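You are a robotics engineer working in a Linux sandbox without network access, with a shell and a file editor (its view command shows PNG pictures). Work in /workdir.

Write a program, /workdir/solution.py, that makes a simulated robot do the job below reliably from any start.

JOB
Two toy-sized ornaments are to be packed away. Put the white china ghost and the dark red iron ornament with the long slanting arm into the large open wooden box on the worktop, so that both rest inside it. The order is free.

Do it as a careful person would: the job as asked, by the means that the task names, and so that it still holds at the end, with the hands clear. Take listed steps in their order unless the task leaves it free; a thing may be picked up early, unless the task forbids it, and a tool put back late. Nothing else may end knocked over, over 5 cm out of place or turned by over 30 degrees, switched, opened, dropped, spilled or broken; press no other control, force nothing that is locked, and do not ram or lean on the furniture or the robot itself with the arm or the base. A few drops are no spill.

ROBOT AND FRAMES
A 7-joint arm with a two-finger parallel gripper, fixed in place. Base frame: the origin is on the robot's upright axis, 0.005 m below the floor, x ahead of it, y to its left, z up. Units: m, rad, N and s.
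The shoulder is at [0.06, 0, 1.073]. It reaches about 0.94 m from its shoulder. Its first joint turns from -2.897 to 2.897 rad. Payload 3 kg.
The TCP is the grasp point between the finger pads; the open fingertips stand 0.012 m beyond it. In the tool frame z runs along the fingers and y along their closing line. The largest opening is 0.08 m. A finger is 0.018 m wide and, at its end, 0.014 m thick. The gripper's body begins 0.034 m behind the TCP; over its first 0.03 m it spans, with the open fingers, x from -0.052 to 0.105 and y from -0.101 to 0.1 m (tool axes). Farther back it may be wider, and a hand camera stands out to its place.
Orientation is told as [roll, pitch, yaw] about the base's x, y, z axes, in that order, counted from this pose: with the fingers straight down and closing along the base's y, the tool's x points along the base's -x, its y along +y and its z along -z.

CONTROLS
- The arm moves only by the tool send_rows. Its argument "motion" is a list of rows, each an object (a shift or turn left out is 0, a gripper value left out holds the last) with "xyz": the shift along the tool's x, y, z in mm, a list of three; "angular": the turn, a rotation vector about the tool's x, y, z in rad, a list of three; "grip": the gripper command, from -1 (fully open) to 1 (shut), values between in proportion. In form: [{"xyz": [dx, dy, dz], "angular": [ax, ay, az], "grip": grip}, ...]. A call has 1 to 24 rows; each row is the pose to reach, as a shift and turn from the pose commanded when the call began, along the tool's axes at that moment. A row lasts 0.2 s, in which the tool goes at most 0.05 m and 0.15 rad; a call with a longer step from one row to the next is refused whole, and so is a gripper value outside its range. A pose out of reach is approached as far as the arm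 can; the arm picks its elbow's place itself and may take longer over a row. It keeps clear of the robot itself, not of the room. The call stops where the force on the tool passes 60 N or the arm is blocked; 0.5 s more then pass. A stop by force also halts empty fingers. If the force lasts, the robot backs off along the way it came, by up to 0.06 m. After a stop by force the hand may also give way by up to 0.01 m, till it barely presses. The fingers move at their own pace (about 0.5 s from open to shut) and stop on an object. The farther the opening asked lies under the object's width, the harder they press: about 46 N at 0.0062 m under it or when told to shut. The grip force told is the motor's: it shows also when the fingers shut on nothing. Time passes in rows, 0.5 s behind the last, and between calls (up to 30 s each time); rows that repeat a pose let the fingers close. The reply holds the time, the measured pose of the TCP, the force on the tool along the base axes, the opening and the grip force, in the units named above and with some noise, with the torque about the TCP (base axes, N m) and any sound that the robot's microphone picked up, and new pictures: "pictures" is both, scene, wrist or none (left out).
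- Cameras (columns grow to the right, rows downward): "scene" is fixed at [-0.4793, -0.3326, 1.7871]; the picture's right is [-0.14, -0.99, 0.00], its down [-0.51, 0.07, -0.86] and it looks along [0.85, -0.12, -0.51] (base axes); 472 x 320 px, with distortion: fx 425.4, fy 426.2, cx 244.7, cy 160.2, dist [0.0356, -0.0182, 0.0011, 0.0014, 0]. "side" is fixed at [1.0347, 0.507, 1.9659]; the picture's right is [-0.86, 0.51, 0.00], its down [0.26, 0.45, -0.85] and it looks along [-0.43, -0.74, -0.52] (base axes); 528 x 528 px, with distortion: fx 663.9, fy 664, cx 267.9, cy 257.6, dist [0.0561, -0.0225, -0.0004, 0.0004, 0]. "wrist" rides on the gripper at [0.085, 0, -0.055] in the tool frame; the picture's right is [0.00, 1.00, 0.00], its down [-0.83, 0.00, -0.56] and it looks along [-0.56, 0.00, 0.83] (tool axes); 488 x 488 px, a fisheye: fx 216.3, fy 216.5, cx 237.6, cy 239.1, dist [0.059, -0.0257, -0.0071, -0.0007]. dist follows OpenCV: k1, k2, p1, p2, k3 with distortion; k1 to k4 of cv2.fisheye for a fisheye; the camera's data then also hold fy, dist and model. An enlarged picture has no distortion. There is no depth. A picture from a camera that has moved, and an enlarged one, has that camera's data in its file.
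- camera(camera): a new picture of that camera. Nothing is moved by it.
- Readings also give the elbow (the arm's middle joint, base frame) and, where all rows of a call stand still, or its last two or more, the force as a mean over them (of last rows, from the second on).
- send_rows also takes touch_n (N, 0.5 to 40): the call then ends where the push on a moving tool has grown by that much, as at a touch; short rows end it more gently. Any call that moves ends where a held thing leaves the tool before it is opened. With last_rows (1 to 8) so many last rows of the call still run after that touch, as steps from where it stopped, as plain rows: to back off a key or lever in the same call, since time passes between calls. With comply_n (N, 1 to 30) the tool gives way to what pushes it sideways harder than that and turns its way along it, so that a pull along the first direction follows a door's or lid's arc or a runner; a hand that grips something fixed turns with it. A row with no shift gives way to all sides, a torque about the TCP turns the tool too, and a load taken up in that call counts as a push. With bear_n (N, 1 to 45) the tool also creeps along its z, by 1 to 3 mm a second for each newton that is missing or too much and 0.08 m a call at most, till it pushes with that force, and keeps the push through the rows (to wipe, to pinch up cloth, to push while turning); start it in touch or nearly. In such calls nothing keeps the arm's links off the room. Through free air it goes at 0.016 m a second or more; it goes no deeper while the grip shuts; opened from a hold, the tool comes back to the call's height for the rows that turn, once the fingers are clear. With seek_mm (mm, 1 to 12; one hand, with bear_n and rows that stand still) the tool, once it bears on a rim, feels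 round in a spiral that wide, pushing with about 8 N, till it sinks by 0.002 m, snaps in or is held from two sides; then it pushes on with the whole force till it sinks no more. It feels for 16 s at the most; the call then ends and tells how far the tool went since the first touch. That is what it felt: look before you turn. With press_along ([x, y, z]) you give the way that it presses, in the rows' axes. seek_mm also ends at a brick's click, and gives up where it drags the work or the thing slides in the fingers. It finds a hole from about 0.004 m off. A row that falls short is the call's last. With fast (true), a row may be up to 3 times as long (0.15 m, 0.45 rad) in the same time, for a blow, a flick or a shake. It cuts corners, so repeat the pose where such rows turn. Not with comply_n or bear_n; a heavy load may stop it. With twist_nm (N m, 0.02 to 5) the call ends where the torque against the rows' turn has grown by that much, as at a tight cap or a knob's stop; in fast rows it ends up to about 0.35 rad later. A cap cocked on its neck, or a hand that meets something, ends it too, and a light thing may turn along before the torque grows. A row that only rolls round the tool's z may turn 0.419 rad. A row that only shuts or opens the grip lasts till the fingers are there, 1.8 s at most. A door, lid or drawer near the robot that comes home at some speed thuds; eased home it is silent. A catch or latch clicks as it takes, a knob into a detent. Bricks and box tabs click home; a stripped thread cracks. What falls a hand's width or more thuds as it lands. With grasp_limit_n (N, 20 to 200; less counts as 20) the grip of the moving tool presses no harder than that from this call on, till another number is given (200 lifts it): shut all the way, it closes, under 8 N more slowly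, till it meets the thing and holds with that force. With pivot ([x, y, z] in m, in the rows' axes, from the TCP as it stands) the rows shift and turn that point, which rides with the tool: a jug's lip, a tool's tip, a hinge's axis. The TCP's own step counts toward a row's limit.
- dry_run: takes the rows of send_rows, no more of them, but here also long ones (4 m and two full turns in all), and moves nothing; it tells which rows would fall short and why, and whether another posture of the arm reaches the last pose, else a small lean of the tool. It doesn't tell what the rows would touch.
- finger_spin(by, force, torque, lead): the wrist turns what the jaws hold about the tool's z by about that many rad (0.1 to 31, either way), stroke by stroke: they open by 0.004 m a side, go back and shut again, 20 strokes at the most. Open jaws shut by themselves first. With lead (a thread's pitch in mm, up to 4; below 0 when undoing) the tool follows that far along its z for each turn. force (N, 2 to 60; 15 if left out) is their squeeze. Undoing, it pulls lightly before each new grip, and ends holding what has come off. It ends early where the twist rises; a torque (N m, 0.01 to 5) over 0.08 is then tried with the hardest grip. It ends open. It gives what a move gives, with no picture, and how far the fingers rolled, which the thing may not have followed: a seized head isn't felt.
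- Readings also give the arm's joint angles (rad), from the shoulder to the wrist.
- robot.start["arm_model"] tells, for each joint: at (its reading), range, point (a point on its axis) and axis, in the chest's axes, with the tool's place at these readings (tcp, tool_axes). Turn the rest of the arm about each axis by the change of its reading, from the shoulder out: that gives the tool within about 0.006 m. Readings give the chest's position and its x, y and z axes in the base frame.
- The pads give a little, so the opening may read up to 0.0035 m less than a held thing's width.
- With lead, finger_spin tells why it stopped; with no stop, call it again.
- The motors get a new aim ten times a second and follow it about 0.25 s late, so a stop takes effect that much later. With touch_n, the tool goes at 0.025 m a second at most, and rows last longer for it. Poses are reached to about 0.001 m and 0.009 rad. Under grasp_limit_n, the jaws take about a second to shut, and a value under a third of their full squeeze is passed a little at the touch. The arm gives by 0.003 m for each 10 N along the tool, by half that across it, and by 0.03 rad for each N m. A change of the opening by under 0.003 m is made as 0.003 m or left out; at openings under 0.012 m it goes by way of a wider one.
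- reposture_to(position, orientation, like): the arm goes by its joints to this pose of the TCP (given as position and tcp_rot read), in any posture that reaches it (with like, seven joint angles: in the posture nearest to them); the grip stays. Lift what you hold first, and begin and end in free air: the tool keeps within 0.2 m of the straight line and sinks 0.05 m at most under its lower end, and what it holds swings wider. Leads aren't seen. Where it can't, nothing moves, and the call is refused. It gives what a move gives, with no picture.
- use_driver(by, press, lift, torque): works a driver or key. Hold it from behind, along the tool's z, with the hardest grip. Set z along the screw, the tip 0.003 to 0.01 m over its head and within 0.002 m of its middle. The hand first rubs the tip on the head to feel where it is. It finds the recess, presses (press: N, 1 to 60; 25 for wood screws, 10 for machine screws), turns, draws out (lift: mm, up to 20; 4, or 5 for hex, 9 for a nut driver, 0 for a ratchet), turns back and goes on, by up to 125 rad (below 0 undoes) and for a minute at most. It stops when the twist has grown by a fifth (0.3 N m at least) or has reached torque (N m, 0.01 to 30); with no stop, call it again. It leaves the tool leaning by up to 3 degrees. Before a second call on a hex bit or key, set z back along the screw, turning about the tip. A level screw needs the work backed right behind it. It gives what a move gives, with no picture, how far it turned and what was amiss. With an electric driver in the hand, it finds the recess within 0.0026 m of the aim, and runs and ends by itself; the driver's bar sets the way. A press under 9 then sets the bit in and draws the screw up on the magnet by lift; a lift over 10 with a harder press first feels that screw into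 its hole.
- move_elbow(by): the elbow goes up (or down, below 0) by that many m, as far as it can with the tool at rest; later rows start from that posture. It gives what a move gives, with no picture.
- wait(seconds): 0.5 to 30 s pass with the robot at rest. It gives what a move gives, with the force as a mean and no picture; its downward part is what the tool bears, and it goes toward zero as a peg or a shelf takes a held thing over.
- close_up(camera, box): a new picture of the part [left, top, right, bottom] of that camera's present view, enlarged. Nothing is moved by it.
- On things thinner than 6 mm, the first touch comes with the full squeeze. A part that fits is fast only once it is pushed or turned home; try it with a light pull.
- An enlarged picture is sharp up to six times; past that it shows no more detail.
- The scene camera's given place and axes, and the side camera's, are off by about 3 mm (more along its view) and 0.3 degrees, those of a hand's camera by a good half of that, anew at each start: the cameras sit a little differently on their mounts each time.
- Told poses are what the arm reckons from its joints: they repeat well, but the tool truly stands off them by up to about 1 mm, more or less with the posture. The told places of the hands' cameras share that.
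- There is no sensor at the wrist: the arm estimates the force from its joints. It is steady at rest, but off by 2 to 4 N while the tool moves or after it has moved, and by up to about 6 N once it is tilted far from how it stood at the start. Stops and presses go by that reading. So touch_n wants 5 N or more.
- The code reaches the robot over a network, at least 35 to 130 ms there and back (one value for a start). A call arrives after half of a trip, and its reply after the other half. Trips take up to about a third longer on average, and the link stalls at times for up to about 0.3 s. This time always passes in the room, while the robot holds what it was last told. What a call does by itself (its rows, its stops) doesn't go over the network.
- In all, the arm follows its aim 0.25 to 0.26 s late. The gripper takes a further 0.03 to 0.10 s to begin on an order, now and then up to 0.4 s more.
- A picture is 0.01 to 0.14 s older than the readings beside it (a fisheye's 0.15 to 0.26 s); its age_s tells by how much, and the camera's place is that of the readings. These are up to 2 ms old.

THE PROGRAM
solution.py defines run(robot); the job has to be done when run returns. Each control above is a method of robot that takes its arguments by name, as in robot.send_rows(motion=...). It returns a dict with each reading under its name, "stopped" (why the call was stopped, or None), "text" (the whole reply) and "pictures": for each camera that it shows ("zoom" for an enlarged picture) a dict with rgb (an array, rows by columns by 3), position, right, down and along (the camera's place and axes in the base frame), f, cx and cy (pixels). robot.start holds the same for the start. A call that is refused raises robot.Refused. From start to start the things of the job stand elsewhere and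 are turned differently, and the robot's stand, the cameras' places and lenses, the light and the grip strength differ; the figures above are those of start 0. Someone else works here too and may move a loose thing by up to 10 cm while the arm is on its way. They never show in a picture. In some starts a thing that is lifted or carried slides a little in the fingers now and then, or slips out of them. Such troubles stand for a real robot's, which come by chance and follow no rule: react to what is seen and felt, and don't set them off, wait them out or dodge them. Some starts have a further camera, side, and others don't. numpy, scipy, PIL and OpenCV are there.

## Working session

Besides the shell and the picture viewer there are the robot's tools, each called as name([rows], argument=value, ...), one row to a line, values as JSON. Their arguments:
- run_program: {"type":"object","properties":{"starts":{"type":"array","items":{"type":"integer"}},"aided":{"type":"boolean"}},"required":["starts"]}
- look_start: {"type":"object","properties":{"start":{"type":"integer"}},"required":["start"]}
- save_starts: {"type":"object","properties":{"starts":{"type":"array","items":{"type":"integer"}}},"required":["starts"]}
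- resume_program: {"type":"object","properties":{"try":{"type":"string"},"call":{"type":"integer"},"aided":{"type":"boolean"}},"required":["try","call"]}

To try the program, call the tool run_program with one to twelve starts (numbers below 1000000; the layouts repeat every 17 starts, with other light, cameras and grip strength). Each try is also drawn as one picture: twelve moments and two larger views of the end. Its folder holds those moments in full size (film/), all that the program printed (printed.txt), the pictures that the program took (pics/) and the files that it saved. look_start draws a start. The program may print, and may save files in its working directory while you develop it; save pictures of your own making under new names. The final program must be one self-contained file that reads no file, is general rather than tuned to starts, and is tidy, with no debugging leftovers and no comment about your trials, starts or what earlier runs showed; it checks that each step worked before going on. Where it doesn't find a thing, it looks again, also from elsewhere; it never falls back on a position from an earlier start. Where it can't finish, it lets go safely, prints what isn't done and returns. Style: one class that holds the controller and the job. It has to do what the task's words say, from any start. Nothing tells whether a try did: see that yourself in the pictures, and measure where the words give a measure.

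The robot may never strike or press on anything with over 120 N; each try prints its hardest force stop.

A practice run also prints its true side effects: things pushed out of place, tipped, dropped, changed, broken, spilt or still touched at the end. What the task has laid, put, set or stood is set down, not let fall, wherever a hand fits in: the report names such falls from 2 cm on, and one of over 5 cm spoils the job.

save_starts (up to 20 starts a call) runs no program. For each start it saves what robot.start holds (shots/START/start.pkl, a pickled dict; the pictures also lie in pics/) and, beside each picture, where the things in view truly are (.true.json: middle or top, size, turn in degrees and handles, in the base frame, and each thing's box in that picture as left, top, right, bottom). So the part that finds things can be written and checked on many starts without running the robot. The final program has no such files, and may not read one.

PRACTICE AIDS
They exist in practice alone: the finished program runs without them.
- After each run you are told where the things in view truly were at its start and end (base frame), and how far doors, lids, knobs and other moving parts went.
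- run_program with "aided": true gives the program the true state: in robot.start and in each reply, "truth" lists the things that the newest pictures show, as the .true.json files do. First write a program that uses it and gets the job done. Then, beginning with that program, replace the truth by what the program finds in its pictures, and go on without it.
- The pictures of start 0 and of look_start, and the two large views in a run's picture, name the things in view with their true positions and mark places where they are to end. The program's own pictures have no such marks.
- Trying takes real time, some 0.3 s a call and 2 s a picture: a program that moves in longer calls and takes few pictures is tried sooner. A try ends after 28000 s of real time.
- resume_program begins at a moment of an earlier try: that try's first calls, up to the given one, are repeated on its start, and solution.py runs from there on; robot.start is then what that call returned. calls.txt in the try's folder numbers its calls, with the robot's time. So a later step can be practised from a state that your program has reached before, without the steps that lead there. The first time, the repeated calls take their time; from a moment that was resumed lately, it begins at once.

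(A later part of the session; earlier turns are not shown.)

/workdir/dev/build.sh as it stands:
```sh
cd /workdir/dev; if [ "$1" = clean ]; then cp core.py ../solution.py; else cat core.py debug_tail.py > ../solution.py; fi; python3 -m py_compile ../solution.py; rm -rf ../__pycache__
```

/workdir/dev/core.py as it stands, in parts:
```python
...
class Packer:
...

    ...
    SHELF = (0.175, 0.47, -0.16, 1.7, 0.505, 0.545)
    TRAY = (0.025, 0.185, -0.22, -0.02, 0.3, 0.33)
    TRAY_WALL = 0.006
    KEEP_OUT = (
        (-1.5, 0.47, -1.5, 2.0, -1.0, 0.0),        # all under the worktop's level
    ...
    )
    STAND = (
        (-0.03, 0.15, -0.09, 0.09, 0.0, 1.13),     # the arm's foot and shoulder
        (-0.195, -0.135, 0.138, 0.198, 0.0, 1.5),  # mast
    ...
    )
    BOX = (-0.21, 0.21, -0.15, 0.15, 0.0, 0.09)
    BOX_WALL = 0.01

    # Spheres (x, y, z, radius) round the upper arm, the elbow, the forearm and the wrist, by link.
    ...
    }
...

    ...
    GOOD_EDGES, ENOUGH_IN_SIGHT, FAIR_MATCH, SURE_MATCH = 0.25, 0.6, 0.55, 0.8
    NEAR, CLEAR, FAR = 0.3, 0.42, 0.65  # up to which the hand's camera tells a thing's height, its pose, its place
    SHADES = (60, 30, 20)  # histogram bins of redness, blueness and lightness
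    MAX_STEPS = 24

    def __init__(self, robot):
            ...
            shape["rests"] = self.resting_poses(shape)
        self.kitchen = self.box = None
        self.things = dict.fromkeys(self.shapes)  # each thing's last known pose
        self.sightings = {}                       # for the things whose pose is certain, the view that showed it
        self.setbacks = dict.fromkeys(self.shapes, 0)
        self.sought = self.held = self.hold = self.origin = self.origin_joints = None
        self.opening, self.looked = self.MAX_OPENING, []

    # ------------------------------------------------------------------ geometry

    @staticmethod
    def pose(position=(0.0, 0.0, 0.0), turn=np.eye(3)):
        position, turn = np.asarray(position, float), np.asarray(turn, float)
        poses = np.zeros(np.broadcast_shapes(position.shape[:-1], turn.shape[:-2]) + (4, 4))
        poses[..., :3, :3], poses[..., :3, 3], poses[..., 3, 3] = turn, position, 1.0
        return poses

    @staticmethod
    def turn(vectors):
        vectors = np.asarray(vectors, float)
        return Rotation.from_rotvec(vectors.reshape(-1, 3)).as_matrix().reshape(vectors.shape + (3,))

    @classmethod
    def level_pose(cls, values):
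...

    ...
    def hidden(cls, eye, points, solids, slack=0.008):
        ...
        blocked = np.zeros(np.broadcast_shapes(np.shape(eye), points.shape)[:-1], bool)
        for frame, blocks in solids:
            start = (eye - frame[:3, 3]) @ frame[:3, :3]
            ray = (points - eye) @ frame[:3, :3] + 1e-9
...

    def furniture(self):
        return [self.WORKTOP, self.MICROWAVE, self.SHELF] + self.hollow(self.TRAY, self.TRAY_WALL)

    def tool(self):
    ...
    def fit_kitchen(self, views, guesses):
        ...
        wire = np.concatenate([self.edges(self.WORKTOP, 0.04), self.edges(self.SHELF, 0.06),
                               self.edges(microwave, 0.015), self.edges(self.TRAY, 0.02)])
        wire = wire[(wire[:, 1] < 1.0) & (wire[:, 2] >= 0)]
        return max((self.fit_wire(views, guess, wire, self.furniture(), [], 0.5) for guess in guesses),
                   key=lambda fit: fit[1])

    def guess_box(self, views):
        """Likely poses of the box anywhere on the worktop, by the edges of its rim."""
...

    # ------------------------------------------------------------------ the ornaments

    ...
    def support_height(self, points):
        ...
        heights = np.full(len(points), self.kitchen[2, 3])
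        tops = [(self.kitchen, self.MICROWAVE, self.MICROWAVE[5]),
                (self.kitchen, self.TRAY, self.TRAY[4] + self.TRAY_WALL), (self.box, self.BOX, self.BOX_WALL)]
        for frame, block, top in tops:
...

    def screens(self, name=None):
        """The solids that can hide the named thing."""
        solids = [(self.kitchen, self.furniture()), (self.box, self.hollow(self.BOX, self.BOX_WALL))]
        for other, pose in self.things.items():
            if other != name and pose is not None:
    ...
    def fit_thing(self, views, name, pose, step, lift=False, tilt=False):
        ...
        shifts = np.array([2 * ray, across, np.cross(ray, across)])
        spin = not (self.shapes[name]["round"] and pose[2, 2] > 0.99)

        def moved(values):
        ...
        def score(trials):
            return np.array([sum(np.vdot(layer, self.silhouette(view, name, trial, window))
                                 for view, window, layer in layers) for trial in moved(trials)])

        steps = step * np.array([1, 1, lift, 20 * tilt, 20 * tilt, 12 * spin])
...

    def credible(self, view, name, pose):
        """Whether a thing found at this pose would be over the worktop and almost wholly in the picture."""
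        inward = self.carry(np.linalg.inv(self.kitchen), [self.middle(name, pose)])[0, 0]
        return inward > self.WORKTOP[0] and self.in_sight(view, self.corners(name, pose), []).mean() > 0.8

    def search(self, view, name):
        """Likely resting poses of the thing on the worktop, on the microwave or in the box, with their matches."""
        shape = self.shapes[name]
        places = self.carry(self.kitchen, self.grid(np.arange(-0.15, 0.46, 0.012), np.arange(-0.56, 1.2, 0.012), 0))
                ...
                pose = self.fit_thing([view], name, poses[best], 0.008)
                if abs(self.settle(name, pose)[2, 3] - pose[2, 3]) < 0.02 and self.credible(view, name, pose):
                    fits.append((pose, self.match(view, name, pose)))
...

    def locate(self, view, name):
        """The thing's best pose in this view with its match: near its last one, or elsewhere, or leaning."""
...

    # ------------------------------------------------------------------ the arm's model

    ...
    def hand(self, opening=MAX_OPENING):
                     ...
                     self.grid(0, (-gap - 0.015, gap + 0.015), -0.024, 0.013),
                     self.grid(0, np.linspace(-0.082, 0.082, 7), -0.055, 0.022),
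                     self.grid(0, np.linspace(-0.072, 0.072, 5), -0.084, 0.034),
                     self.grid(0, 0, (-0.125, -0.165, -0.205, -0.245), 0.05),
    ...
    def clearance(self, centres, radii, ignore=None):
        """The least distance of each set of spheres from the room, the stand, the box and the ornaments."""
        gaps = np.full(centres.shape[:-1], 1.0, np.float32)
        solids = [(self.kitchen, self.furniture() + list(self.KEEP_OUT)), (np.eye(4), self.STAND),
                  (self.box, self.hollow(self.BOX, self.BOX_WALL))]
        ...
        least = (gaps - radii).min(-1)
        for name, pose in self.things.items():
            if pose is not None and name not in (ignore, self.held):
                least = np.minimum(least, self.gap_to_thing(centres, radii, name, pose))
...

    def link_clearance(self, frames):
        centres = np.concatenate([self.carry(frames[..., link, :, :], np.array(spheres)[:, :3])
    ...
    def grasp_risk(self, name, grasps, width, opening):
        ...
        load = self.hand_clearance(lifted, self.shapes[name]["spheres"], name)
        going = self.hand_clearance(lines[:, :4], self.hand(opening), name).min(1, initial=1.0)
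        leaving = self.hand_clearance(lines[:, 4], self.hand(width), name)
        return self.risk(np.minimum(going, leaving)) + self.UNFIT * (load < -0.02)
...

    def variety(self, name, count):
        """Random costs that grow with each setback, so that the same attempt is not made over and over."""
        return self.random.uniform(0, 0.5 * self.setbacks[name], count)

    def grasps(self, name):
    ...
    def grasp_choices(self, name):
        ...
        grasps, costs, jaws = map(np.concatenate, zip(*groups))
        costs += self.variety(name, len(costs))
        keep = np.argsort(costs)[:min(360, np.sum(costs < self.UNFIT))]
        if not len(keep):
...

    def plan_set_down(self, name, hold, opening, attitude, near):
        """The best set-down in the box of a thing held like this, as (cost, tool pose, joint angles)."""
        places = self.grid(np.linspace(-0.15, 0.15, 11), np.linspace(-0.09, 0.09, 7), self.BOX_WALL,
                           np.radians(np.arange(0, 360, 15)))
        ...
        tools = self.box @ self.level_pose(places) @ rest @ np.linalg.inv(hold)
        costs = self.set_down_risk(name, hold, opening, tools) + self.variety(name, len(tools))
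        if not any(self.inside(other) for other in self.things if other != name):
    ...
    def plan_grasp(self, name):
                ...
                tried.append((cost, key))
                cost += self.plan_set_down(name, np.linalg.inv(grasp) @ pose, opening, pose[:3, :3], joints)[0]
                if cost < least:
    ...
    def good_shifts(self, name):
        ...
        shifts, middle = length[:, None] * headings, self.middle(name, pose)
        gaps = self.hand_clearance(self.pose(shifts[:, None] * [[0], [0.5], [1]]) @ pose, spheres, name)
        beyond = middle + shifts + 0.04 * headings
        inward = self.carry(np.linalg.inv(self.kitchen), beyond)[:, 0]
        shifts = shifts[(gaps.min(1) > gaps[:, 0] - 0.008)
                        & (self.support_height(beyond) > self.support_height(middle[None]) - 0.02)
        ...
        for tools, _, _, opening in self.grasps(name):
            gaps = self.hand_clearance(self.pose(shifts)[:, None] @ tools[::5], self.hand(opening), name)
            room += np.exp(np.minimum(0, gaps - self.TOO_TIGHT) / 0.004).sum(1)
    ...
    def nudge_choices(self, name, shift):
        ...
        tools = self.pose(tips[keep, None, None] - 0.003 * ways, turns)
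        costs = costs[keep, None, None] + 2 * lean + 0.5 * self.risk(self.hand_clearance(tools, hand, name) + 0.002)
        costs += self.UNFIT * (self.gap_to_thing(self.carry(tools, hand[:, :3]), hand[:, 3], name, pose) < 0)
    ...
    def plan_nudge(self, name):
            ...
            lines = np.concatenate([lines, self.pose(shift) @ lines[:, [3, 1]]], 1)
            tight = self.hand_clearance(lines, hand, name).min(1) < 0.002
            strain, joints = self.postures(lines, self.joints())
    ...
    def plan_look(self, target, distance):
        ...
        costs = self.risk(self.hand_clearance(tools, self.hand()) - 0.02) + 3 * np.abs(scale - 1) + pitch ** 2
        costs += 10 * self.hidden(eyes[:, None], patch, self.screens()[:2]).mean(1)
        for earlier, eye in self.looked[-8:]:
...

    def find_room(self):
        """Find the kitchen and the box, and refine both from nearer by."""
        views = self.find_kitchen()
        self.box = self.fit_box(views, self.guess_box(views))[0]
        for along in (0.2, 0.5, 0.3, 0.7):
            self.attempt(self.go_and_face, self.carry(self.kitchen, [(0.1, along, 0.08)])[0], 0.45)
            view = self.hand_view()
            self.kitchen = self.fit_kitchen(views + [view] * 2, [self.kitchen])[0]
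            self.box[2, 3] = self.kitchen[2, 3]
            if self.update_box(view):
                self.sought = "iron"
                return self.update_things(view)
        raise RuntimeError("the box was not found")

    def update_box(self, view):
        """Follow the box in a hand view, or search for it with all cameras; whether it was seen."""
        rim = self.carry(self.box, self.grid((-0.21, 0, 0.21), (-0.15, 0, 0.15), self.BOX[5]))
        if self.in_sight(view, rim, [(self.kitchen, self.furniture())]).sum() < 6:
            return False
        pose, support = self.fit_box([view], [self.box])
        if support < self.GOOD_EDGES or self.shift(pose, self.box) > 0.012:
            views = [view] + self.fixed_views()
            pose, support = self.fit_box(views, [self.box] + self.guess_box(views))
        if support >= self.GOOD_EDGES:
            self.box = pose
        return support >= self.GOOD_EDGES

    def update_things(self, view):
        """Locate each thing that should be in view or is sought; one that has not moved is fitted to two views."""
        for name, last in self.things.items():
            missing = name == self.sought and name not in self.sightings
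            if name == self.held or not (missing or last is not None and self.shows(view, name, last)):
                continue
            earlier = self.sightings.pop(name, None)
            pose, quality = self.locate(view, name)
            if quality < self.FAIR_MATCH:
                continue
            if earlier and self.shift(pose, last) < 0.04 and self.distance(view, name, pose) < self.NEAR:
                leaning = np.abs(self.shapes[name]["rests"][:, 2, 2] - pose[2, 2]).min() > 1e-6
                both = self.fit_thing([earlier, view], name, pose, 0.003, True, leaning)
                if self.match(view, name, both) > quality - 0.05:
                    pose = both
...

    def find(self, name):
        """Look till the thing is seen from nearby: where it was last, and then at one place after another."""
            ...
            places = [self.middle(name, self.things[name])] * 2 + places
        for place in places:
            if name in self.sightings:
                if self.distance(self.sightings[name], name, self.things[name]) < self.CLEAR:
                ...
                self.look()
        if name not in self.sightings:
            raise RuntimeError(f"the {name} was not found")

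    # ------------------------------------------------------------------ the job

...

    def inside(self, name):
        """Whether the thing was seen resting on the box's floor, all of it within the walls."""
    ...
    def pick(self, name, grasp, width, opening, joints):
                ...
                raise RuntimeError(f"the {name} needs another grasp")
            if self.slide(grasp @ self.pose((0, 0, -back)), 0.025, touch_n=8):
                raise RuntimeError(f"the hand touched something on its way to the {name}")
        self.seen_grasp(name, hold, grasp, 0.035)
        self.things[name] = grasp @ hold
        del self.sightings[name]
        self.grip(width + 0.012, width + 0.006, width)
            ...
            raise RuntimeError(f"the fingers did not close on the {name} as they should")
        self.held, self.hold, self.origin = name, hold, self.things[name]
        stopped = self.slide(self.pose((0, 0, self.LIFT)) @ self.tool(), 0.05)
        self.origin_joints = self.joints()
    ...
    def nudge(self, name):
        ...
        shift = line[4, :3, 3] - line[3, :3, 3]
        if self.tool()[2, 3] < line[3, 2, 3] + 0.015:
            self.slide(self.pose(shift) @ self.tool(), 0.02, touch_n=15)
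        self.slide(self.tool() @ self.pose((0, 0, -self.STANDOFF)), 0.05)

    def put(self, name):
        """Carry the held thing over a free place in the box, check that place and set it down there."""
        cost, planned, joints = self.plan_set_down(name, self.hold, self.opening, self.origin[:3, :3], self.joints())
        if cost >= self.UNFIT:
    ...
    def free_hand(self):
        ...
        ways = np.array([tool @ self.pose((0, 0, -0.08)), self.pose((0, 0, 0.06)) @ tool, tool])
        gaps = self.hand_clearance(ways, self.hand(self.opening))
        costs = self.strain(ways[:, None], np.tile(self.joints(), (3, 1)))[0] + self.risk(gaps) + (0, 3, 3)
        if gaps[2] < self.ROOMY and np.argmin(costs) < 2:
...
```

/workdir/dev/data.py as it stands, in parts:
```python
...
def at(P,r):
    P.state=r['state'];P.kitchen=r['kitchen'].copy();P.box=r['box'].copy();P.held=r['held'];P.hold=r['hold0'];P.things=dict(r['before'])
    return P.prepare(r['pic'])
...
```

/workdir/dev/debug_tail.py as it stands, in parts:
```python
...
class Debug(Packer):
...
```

```bash
cd /workdir/dev; cp core.py core_v3.py; cat > ed.py <<'E'
class Ed:
    def __init__(s,p): s.p=p; s.s=open(p).read()
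    def rep(s,a,b,n=1):
        assert s.s.count(a)==n,(s.s.count(a),a)
        s.s=s.s.replace(a,b)
    def between(s,a,b,new):
        i=s.s.index(a); j=s.s.index(b,i); s.s=s.s[:i]+new+s.s[j:]
    def save(s): open(s.p,'w').write(s.s)
E
python3 - <<'E'
from ed import Ed
e=Ed('core.py'); rep,between=e.rep,e.between
# --- tray as its own frame
rep('''    TRAY = (0.025, 0.185, -0.22, -0.02, 0.3, 0.33)
    TRAY_WALL = 0.006
''','''    FURNITURE = (WORKTOP, MICROWAVE, SHELF)
''')
rep('''    STAND = (
''','''    # Where an ornament may be while it is not seen: on the microwave, and on the worktop or the box.
    HAUNTS = ((*MICROWAVE[:5], 0.44), (*WORKTOP[:5], 0.19))
    STAND = (
''')
rep('''    BOX = (-0.21, 0.21, -0.15, 0.15, 0.0, 0.09)
    BOX_WALL = 0.01
''','''    BOX, BOX_WALL = (-0.21, 0.21, -0.15, 0.15, 0.0, 0.09), 0.01
    TRAY, TRAY_WALL = (-0.08, 0.08, -0.1, 0.1, 0.0, 0.03), 0.006
    TRAY_SEAT = (0.105, -0.12, 0.3)  # on the microwave; only seeds the search
''')
rep("        self.kitchen = self.box = None\n","        self.kitchen = self.tray = self.box = None\n")
rep('''    def furniture(self):
        return [self.WORKTOP, self.MICROWAVE, self.SHELF] + self.hollow(self.TRAY, self.TRAY_WALL)
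''','''    def solids(self):
        """The furniture, the tray and the box, each as its pose and its blocks."""
        return [(self.kitchen, self.FURNITURE), (self.tray, self.hollow(self.TRAY, self.TRAY_WALL)),
                (self.box, self.hollow(self.BOX, self.BOX_WALL))]
''')
rep("self.edges(self.TRAY, 0.02)])","self.edges(self.TRAY, 0.02) + (*self.TRAY_SEAT, 0, 0, 0)])")
rep("wire, self.furniture(), [], 0.5)","wire, self.FURNITURE, [], 0.5)")
between("    def guess_box(","    # ------------------------------------------------------------------ the ornaments",'''    def guess_container(self, views, block, places):
        """The likeliest of these places (x, y, z, yaw) in the kitchen for an open box, by the edges of its rim."""
        rim = self.edges(block, 0.03)
        rim = rim[rim[:, 2] == block[5]]
        poses = self.kitchen @ self.level_pose(places)
        scores = sum(self.edge_support(view, poses, rim, 1).mean(-1) for view in views)
        guesses = []
        for _ in range(6):
            best = np.argmax(scores)
            guesses.append(poses[best])
            scores[(np.abs(places - places[best]) < (0.2 * block[1], 0.2 * block[1], 1, 0.2)).all(-1)] = -np.inf
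        return guesses

    def fit_container(self, views, block, wall, guesses):
        x0, x1, y0, y1, z0, z1 = block
        inner = self.edges((x0 + wall, x1 - wall, y0 + wall, y1 - wall, z0 + wall, z1), 0.015)
        wire, others = np.r_[self.edges(block, 0.015), inner], [(self.kitchen, self.FURNITURE)]
        return max((self.fit_wire(views, guess, wire, self.hollow(block, wall), others, 0) for guess in guesses),
                   key=lambda fit: fit[1])

    def search_box(self, views):
        """The best pose of the box anywhere on the worktop, with its edge support."""
        places = self.grid(np.arange(-0.1, 0.36, 0.015), np.arange(0.12, 1.0, 0.015), 0,
                           np.radians(np.arange(0, 180, 5)))
        guesses = self.guess_container(views, self.BOX, places)
        return self.fit_container(views, self.BOX, self.BOX_WALL, guesses if self.box is None else [self.box] + guesses)

''')
rep('''        tops = [(self.kitchen, self.MICROWAVE, self.MICROWAVE[5]),
                (self.kitchen, self.TRAY, self.TRAY[4] + self.TRAY_WALL), (self.box, self.BOX, self.BOX_WALL)]''',
'''        tops = [(self.kitchen, self.MICROWAVE, self.MICROWAVE[5]), (self.tray, self.TRAY, self.TRAY_WALL),
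                (self.box, self.BOX, self.BOX_WALL)]''')
rep("        solids = [(self.kitchen, self.furniture()), (self.box, self.hollow(self.BOX, self.BOX_WALL))]\n","        solids = self.solids()\n")
between('''        solids = [(self.kitchen, self.furniture() + list''',"        for frame, blocks in solids:\n            local",'''        solids = self.solids() + [(self.kitchen, self.KEEP_OUT), (np.eye(4), self.STAND)]
        if self.sought not in (*self.sightings, self.held, ignore):
            solids.append((self.kitchen, self.HAUNTS))
        elif self.things["ghost"] is None:
            solids.append((self.kitchen, self.HAUNTS[:1]))
''')
rep("self.screens()[:2]","self.solids()")
rep("    def screens(self, name=None):","    def screens(self, name):")
between("    def find_room(","    def update_things(",'''    def find_room(self):
        """Find the kitchen and the box, and refine both from nearer by."""
        views = self.find_kitchen()
        self.tray, self.box = self.kitchen @ self.pose(self.TRAY_SEAT), self.search_box(views)[0]
        for along in (0.2, 0.5, 0.3, 0.7):
            self.attempt(self.go_and_face, self.carry(self.kitchen, [(0.1, along, 0.08)])[0], 0.45)
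            view = self.hand_view()
            self.kitchen = self.fit_kitchen(views + [view] * 2, [self.kitchen])[0]
            self.tray, self.box[2, 3] = self.kitchen @ self.pose(self.TRAY_SEAT), self.kitchen[2, 3]
            if self.update_box(view):
                return self.update_things(view)
        raise RuntimeError("the box was not found")

    def rim_in_sight(self, view, pose, block):
        rim = self.edges(block, 0.05)[:, :3]
        return self.in_sight(view, self.carry(pose, rim[rim[:, 2] == block[5]]), self.solids()[:1]).mean()

    def update_box(self, view):
        """Follow the box in a hand view, or search for it with all cameras; whether it was well seen."""
        share = self.rim_in_sight(view, self.box, self.BOX)
        if share < self.ENOUGH_IN_SIGHT / 2:
            return False
        pose, support = self.fit_container([view], self.BOX, self.BOX_WALL, [self.box])
        if support < self.GOOD_EDGES or self.shift(pose, self.box) > 0.012:
            pose, support = self.search_box([view] + self.fixed_views())
        elif share < self.ENOUGH_IN_SIGHT:
            return False
        if support >= self.GOOD_EDGES:
            self.box = pose
        return support >= self.GOOD_EDGES and share >= self.ENOUGH_IN_SIGHT

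    def update_tray(self, view):
        """Find the light tray anew in a hand view from nearby, as a falling ornament can shift it."""
        near = np.linalg.norm(self.tray[:3, 3] - view["position"]) < self.CLEAR
        if near and self.rim_in_sight(view, self.tray, self.TRAY) > 0.9 and view["position"][2] > self.tray[2, 3] + 0.1:
            slips = np.arange(-0.06, 0.061, 0.005)
            guesses = self.guess_container([view], self.TRAY, self.grid(slips, slips, 0, 6 * slips) + (*self.TRAY_SEAT, 0))
            pose, support = self.fit_container([view], self.TRAY, self.TRAY_WALL, [self.tray] + guesses)
            if support >= self.GOOD_EDGES:
                self.tray = pose

''')
rep('''        self.update_box(view)
        self.update_things(view)
''','''        self.update_box(view)
        self.update_tray(view)
        self.update_things(view)
''')
rep('''        self.sought = self.held = self.hold = self.origin = self.origin_joints = None
        self.opening, self.looked = self.MAX_OPENING, []
''','''        self.sought, self.opening = "iron", self.MAX_OPENING
        self.held = self.hold = self.origin = self.origin_joints = None
        self.looked, self.blocked = [], []        # earlier viewpoints, and tool poses that could not be reached
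''')
rep('''            if name == self.held or not (missing or last is not None and self.shows(view, name, last)):
                continue
''','''            expected = last is not None and self.shows(view, name, last) and self.distance(view, name, last) < 0.5
            if name == self.held or not (missing or expected):
                continue
''')
# --- fits stay above the ground, tumble search
rep('''            return np.array([sum(np.vdot(layer, self.silhouette(view, name, trial, window))
                                 for view, window, layer in layers) for trial in moved(trials)])
''','''            return np.array([-np.inf if self.corners(name, trial)[:, 2].min() < lowest else
                             sum(np.vdot(layer, self.silhouette(view, name, trial, window))
                                 for view, window, layer in layers) for trial in moved(trials)])
''')
rep('''        spin = not (self.shapes[name]["round"] and pose[2, 2] > 0.99)
''','''        spin, corners = not (self.shapes[name]["round"] and pose[2, 2] > 0.99), self.corners(name, pose)
        lowest = min(self.support_height(corners).min() - 0.006, corners[:, 2].min() - 1e-6)
''')
between("    def credible(","    def search(",'''    def credible(self, view, name, pose):
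        """Whether a thing found at this pose would rest on something, over the worktop and well within the picture."""
        inward = self.carry(np.linalg.inv(self.kitchen), [self.middle(name, pose)])[0, 0]
        gap = self.gaps_to_solids(self.corners(name, pose), self.screens(name)).min()
        return (inward > self.WORKTOP[0] and abs(gap) < 0.015
                and self.in_sight(view, self.corners(name, pose), []).mean() > 0.8)

''')
rep("if abs(self.settle(name, pose)[2, 3] - pose[2, 3]) < 0.02 and self.credible(view, name, pose):","if self.credible(view, name, pose):")
between("    def locate(","    # ------------------------------------------------------------------ the arm's model",'''    def tumble(self, view, name, pose):
        """Poses of any attitude, with their matches, for the patch of colour that this pose fits only roughly."""
        distance, middle = self.distance(view, name, pose), self.shapes[name]["middle"]
        column, row = np.clip(self.project(view, self.middle(name, pose)), 0, np.subtract(view["usable"].shape, 1))
        reach = 1.3 * self.shapes[name]["radius"] * view["f"] / distance
        window = tuple(slice(int(max(centre - reach, 0)), int(centre + reach)) for centre in (row, column))
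        labels = cv2.connectedComponents((view[name][window] > 0).astype(np.uint8))[1]
        overlaps = np.bincount(labels[self.silhouette(view, name, pose, window) > 0], minlength=2)
        patch, rays, trials = labels == 1 + np.argmax(overlaps[1:]), view["rays"][window], []
        aim = self.unit(rays[patch].sum(0))
        for turn in Rotation.random(200 if self.shapes[name]["round"] else 1500, random_state=0).as_matrix():
            trial = self.pose(view["position"] + distance * aim - turn @ middle, turn)
            mask = self.silhouette(view, name, trial, window) > 0
            scale = np.sqrt((mask.sum() + 1) / (patch.sum() + 1))
            if 0.7 < scale < 1.3:
                trial[:3, 3] += distance * (scale * (2 * aim - self.unit(rays[mask].sum(0))) - aim)
                trials.append((np.sum(patch != self.silhouette(view, name, trial, window)), trial))
        for _, trial in sorted(trials, key=lambda trial: trial[0])[:8]:
            for step in (0.008, 0.005, 0.002):
                trial = self.fit_thing([view], name, trial, step, True, True)
            if self.credible(view, name, trial):
                yield trial, self.match(view, name, trial)

    def locate(self, view, name):
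        """The thing's best pose in this view with its match: near its last one, or elsewhere, or leaning."""
        last, fits = self.things[name], [(None, 0.0)]
        if last is not None and self.shows(view, name, last):
            pose, quality = self.follow(view, name, last)
            if self.distance(view, name, last) < self.CLOSE:  # too near for a search, and in the hand's shadow
                return pose, quality + 0.15
            fits.append((pose, quality))
        if fits[-1][1] < self.SURE_MATCH:
            fits += [self.follow(view, name, pose) for pose, _ in self.search(view, name)[:3]]
        pose, quality = max(fits, key=lambda fit: fit[1])
        if 0.2 < quality < self.SURE_MATCH and self.distance(view, name, pose) < self.CLEAR:
            fits += [(trial, match - 0.1) for trial, match in self.tumble(view, name, pose) if match > self.SURE_MATCH]
        return max(fits, key=lambda fit: fit[1])

''')
rep("    NEAR, CLEAR, FAR = 0.3, 0.42, 0.65  # up to which the hand's camera tells a thing's height, its pose, its place\n",
"    CLOSE = 0.17  # within this distance the hand's camera sees only part of a thing\n    NEAR, CLEAR, FAR = 0.3, 0.42, 0.65  # up to these it tells a thing's height, its pose, its place\n")
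rep("                if self.match(view, name, both) > quality - 0.05:","                if self.match(view, name, both) > self.match(view, name, pose) - 0.05:")
# --- clearance split
rep('''        gaps = np.full(centres.shape[:-1], 1.0, np.float32)
        solids = self.solids() +''','''        solids = self.solids() +''')
between("        for frame, blocks in solids:\n            local","        for name, pose in self.things.items():\n            if pose is not None and name not in (ignore",'''        least = (self.gaps_to_solids(centres, solids) - radii).min(-1)
''')
rep('''    def solids(self):''','''    @staticmethod
    def gaps_to_solids(points, solids):
        """Each point's distance from the nearest solid, below zero inside of one."""
        gaps = np.full(points.shape[:-1], 1.0, np.float32)
        for frame, blocks in solids:
            local = np.moveaxis((points - frame[:3, 3]) @ frame[:3, :3], -1, 0).astype(np.float32, order="C")
            for block in blocks:
                x, y, z = (np.maximum(block[2 * i] - local[i], local[i] - block[2 * i + 1]) for i in range(3))
                outside = np.sqrt(np.maximum(x, 0) ** 2 + np.maximum(y, 0) ** 2 + np.maximum(z, 0) ** 2)
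                gaps = np.minimum(gaps, outside + np.minimum(np.maximum(np.maximum(x, y), z), 0))
        return gaps

    def solids(self):''')
rep('''                     self.grid(0, np.linspace(-0.082, 0.082, 7), -0.055, 0.022),
''','''                     self.grid((-0.012, 0.012), np.linspace(-0.092, 0.092, 6), -0.044, 0.01),
                     self.grid(0, np.linspace(-0.082, 0.082, 7), -0.055, 0.022),
''')
rep('''    def link_clearance(self, frames):''','''    def working_clearance(self, tools, opening, name):
        """The clearance of a hand that feels its way to a thing: the fingers may come nearer than the rest."""
        hand = self.hand(opening)
        return np.minimum(3 * self.hand_clearance(tools, hand[:6], name) + self.TOO_TIGHT,
                          self.hand_clearance(tools, hand[6:], name) - 0.002)

    def link_clearance(self, frames):''')
rep("going = self.hand_clearance(lines[:, :4], self.hand(opening), name).min(1, initial=1.0)","going = self.working_clearance(lines[:, :4], opening, name).min(1, initial=1.0)")
rep("leaving = self.hand_clearance(lines[:, 4], self.hand(width), name)","leaving = self.working_clearance(lines[:, 4], width, name)")
rep('''    def variety(self, name, count):
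        """Random costs that grow with each setback, so that the same attempt is not made over and over."""
        return self.random.uniform(0, 0.5 * self.setbacks[name], count)
''','''    def variety(self, name, tools):
        """Costs for these tool poses that keep an attempt that failed from being made over and over."""
        costs = self.random.uniform(0, 0.5 * self.setbacks[name], len(tools))
        for tool in self.blocked:
            costs += self.UNFIT * (self.shift(tools, tool) < 0.035)
        return costs
''')
rep("        costs += self.variety(name, len(costs))\n        keep = np.argsort(costs)[:min(360","        costs += self.variety(name, grasps)\n        keep = np.argsort(costs)[:min(360")
rep("self.variety(name, len(tools))","self.variety(name, tools)")
rep("self.variety(name, len(costs))","self.variety(name, tools)")
between('''    @staticmethod
    def shift(''',"    def inside(","")
rep('''    @staticmethod
    def unit(''','''    @staticmethod
    def shift(first, second):
        """How far poses are apart, a turn counting at 0.1 m from the axis."""
        change = first - second
        return np.linalg.norm(change[..., :3, 3], axis=-1) + 0.07 * np.linalg.norm(change[..., :3, :3], axis=(-2, -1))

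    @staticmethod
    def unit(''')
rep('''        gaps = self.hand_clearance(self.pose(shifts[:, None] * [[0], [0.5], [1]]) @ pose, spheres, name)
''','''        centres = self.carry(self.pose(shifts[:, None] * np.linspace(0, 1, 5)[:, None]) @ pose, spheres[:, :3])
        gaps = self.clearance(centres[..., None, :], spheres[:, 3:], name)
''')
rep("shifts = shifts[(gaps.min(1) > gaps[:, 0] - 0.008)","shifts = shifts[(gaps > np.minimum(gaps[:, :1], 0) - 0.003).all((1, 2))")
rep("self.hand_clearance(self.pose(shifts)[:, None] @ tools[::5], self.hand(opening), name)","self.working_clearance(self.pose(shifts)[:, None] @ tools[::5], opening, name)")
rep("0.5 * self.risk(self.hand_clearance(tools, hand, name) + 0.002)","0.5 * self.risk(self.working_clearance(tools, 0.0, name))")
rep("tight = self.hand_clearance(lines, hand, name).min(1) < 0.002","tight = self.working_clearance(lines, 0.0, name).min(1) < self.TOO_TIGHT")
# --- set down in a resting attitude
rep('''    def plan_set_down(self, name, hold, opening, attitude, near):
        """The best set-down in the box of a thing held like this, as (cost, tool pose, joint angles)."""
''','''    def plan_set_down(self, name, hold, opening, pose, near):
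        """The best set-down in the box of a thing held like this, as (cost, tool pose, joint angles).

        A thing that was leaning at its pose is set down on the nearest side that it can rest on.
        """
        up, ups = pose[2, :3], self.shapes[name]["rests"][:, 2, :3].copy()
        if self.shapes[name]["round"]:
            ups[:, :2] = np.linalg.norm(ups[:, :2], axis=1, keepdims=True) * self.unit(up[:2] + 1e-9)
        for side in ups[np.argsort(-ups @ up)[:3]]:
            attitude = pose[:3, :3] @ self.turn(self.unit(np.cross(side, up)) * np.arccos(min(side @ up, 1)))
            plan = self.place_in_box(name, hold, opening, attitude, near)
            if plan[0] < self.UNFIT or side @ up > 0.97:
                break
        return plan

    def place_in_box(self, name, hold, opening, attitude, near):
''')
rep("opening, pose[:3, :3], joints)[0]","opening, pose, joints)[0]")
rep("self.opening, self.origin[:3, :3], self.joints())","self.opening, self.origin, self.joints())")
# --- pick: late touch is fine
rep('''            if self.slide(grasp @ self.pose((0, 0, -back)), 0.025, touch_n=8):
                raise RuntimeError(f"the hand touched something on its way to the {name}")
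''','''            if self.slide(grasp @ self.pose((0, 0, -back)), 0.025, touch_n=8):
                self.blocked.append(grasp)
                if self.shift(self.tool(), grasp) > 0.007:
                    raise RuntimeError(f"the hand touched something on its way to the {name}")
''')
rep("        self.held, self.hold, self.origin = name, hold, self.things[name]\n","        self.held, self.hold, self.origin = name, np.linalg.inv(self.tool()) @ self.things[name], self.things[name]\n")
rep('''        if self.tool()[2, 3] < line[3, 2, 3] + 0.015:
            self.slide(self.pose(shift) @ self.tool(), 0.02, touch_n=15)
''','''        self.blocked.append(line[3])
        if self.shift(self.tool(), line[3]) < 0.012:
            self.slide(self.pose(shift) @ self.tool(), 0.02, touch_n=15)
''')
rep('''    def find(self, name):''','''    def rise(self):
        """Raise the hand, as far as it has room, over wherever the sought thing may be."""
        tools, hand = self.pose(self.grid(0, 0, np.arange(0, 0.25, 0.02))) @ self.tool(), self.hand(self.state["width"])
        gaps = self.hand_clearance(tools, hand, self.sought)
        over = (self.gaps_to_solids(self.carry(tools, hand[:, :3]), [(self.kitchen, self.HAUNTS)]) - hand[:, 3]).min(1)
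        step = np.argmax((over > 0.02) | np.r_[gaps[1:] < min(gaps[0], 0.012) - 0.002, True])
        if step and self.strain(tools[None, 1:step + 1], self.joints()[None])[0] < self.UNFIT:
            self.slide(tools[step], 0.05, touch_n=15)

    def find(self, name):''')
rep('''        for place in places:
            if name in self.sightings:''','''        if name not in self.sightings:
            self.rise()
        for place in places:
            if name in self.sightings:''')
rep('''        gaps = self.hand_clearance(ways, self.hand(self.opening))
''','''        hand = self.hand(self.opening)
        gaps = self.hand_clearance(ways, hand, self.sought)
        if self.things[self.sought] is not None:
            centres = self.carry(ways, hand[:, :3])
            gaps = np.minimum(gaps, self.gap_to_thing(centres, hand[:, 3], self.sought, self.things[self.sought]))
''')
e.save()
e=Ed('debug_tail.py'); e.rep("self.origin[:3, :3]","self.origin")
e.rep('dict(pic=r["pictures"]["wrist"],','dict(pic=dict(r["pictures"]["wrist"], rgb=cv2.imencode(".webp", r["pictures"]["wrist"]["rgb"], [cv2.IMWRITE_WEBP_QUALITY, 101])[1]), tray=self.tray,')
e.rep('''        self.say(f"  LOOK''','''        d = (np.linalg.inv(self.kitchen) @ self.tray)[:2, 3] - self.TRAY_SEAT[:2]
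        if np.abs(d).max() > 0.006: out.append(f"tray {np.round(d * 1000).tolist()}")
        self.say(f"  LOOK''')
e.save()
e=Ed('data.py'); e.rep("    return P.prepare(r['pic'])","    P.tray=r.get('tray',P.kitchen@P.pose(P.TRAY_SEAT)); P.sought=r.get('sought') or 'iron'; pic=dict(r['pic'])\n    if pic['rgb'].ndim<3: pic['rgb']=cv2.imdecode(pic['rgb'],1)\n    return P.prepare(pic)"); e.save()
e=Ed('mock.py'); e.rep("    P.box=tpose(t['fruit crate'],P);","    P.tray=P.kitchen@P.pose(P.TRAY_SEAT); P.box=tpose(t['fruit crate'],P);"); e.save()
E
grep -n "furniture()\|fit_box\|guess_box" core.py
cat > t19.py <<'E'
# replay locate (with the recorded prior) on chosen looks
from data import *
d='/workdir/runs/'+sys.argv[1]; name=sys.argv[2]
P,start,rec=load(d); tiles=[]
for k in map(int,sys.argv[3:]):
    r=rec[k]; v=at(P,r); t=tr(r,name); t0=time.time(); p,q=P.locate(v,name); im=v['rgb'].copy()
    if p is not None:
        outline(P,v,name,p,im,(0,255,0))
        print(k,'q %.2f d %.2f'%(q,P.distance(v,name,p)),t and err(name,p,t).round(),'tilt %.0f'%np.degrees(np.arccos(min(1,p[2,2]))),t and t['tilt'],'%.0fs'%(time.time()-t0))
    else: print(k,None)
    tiles.append(label(cv2.resize(im,(366,366),interpolation=cv2.INTER_AREA),str(k)))
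sheet(tiles,4,'/workdir/viz/a.png')
E
export OMP_NUM_THREADS=1 OPENBLAS_NUM_THREADS=1; python3 t19.py 011_start28 ghost 21 23 27 28 31 32 37; python3 t19.py 011_start20 iron 4 5 6 7 8 13 14 15 16 17 22 23
```

```text
21 q 0.92 d 0.26 [ 1. -1. -2.] tilt 100 100 0s
23 q 0.55 d 0.22 [ 2. -1. -3.] tilt 100 100 4s
27 q 1.09 d 0.17 [ 1.  1. -2.] tilt 100 100 0s
28 q 0.55 d 0.14 [ 8.  6. -2.] tilt 100 100 0s
31 q 0.98 d 0.16 [6. 5. 6.] tilt 90 100 0s
32 q 0.80 d 0.22 [-3.  9.  3.] tilt 95 100 0s
37 q 0.80 d 0.15 [11.  9. -1.] tilt 96 100 0s
4 q 0.85 d 0.29 [-3.  2. -1.] tilt 54 53 2s
5 q 0.82 d 0.32 [ 1.  1. -1.] tilt 54 53 2s
6 q 0.51 d 0.57 [ 16.  97. -15.] tilt 0 53 0s
7 q 0.83 d 0.31 [-2. -0.  1.] tilt 53 53 2s
8 q 0.30 d 0.29 [-28. -33. -40.] tilt 106 53 2s
13 q 0.85 d 0.24 [-1.  2. -1.] tilt 53 53 2s
14 q 0.82 d 0.30 [ 2.  2. -6.] tilt 55 53 2s
15 q 0.82 d 0.35 [ 1. -0.  2.] tilt 53 53 2s
16 q 0.43 d 0.49 [ 47.  37. -47.] tilt 106 53 0s
17 q 0.84 d 0.30 [-2. -1.  1.] tilt 54 53 2s
22 q 0.81 d 0.35 [-4. 30.  4.] tilt 37 53 2s
23 q 0.87 d 0.34 [ 0.  2. -2.] tilt 53 53 3s
```

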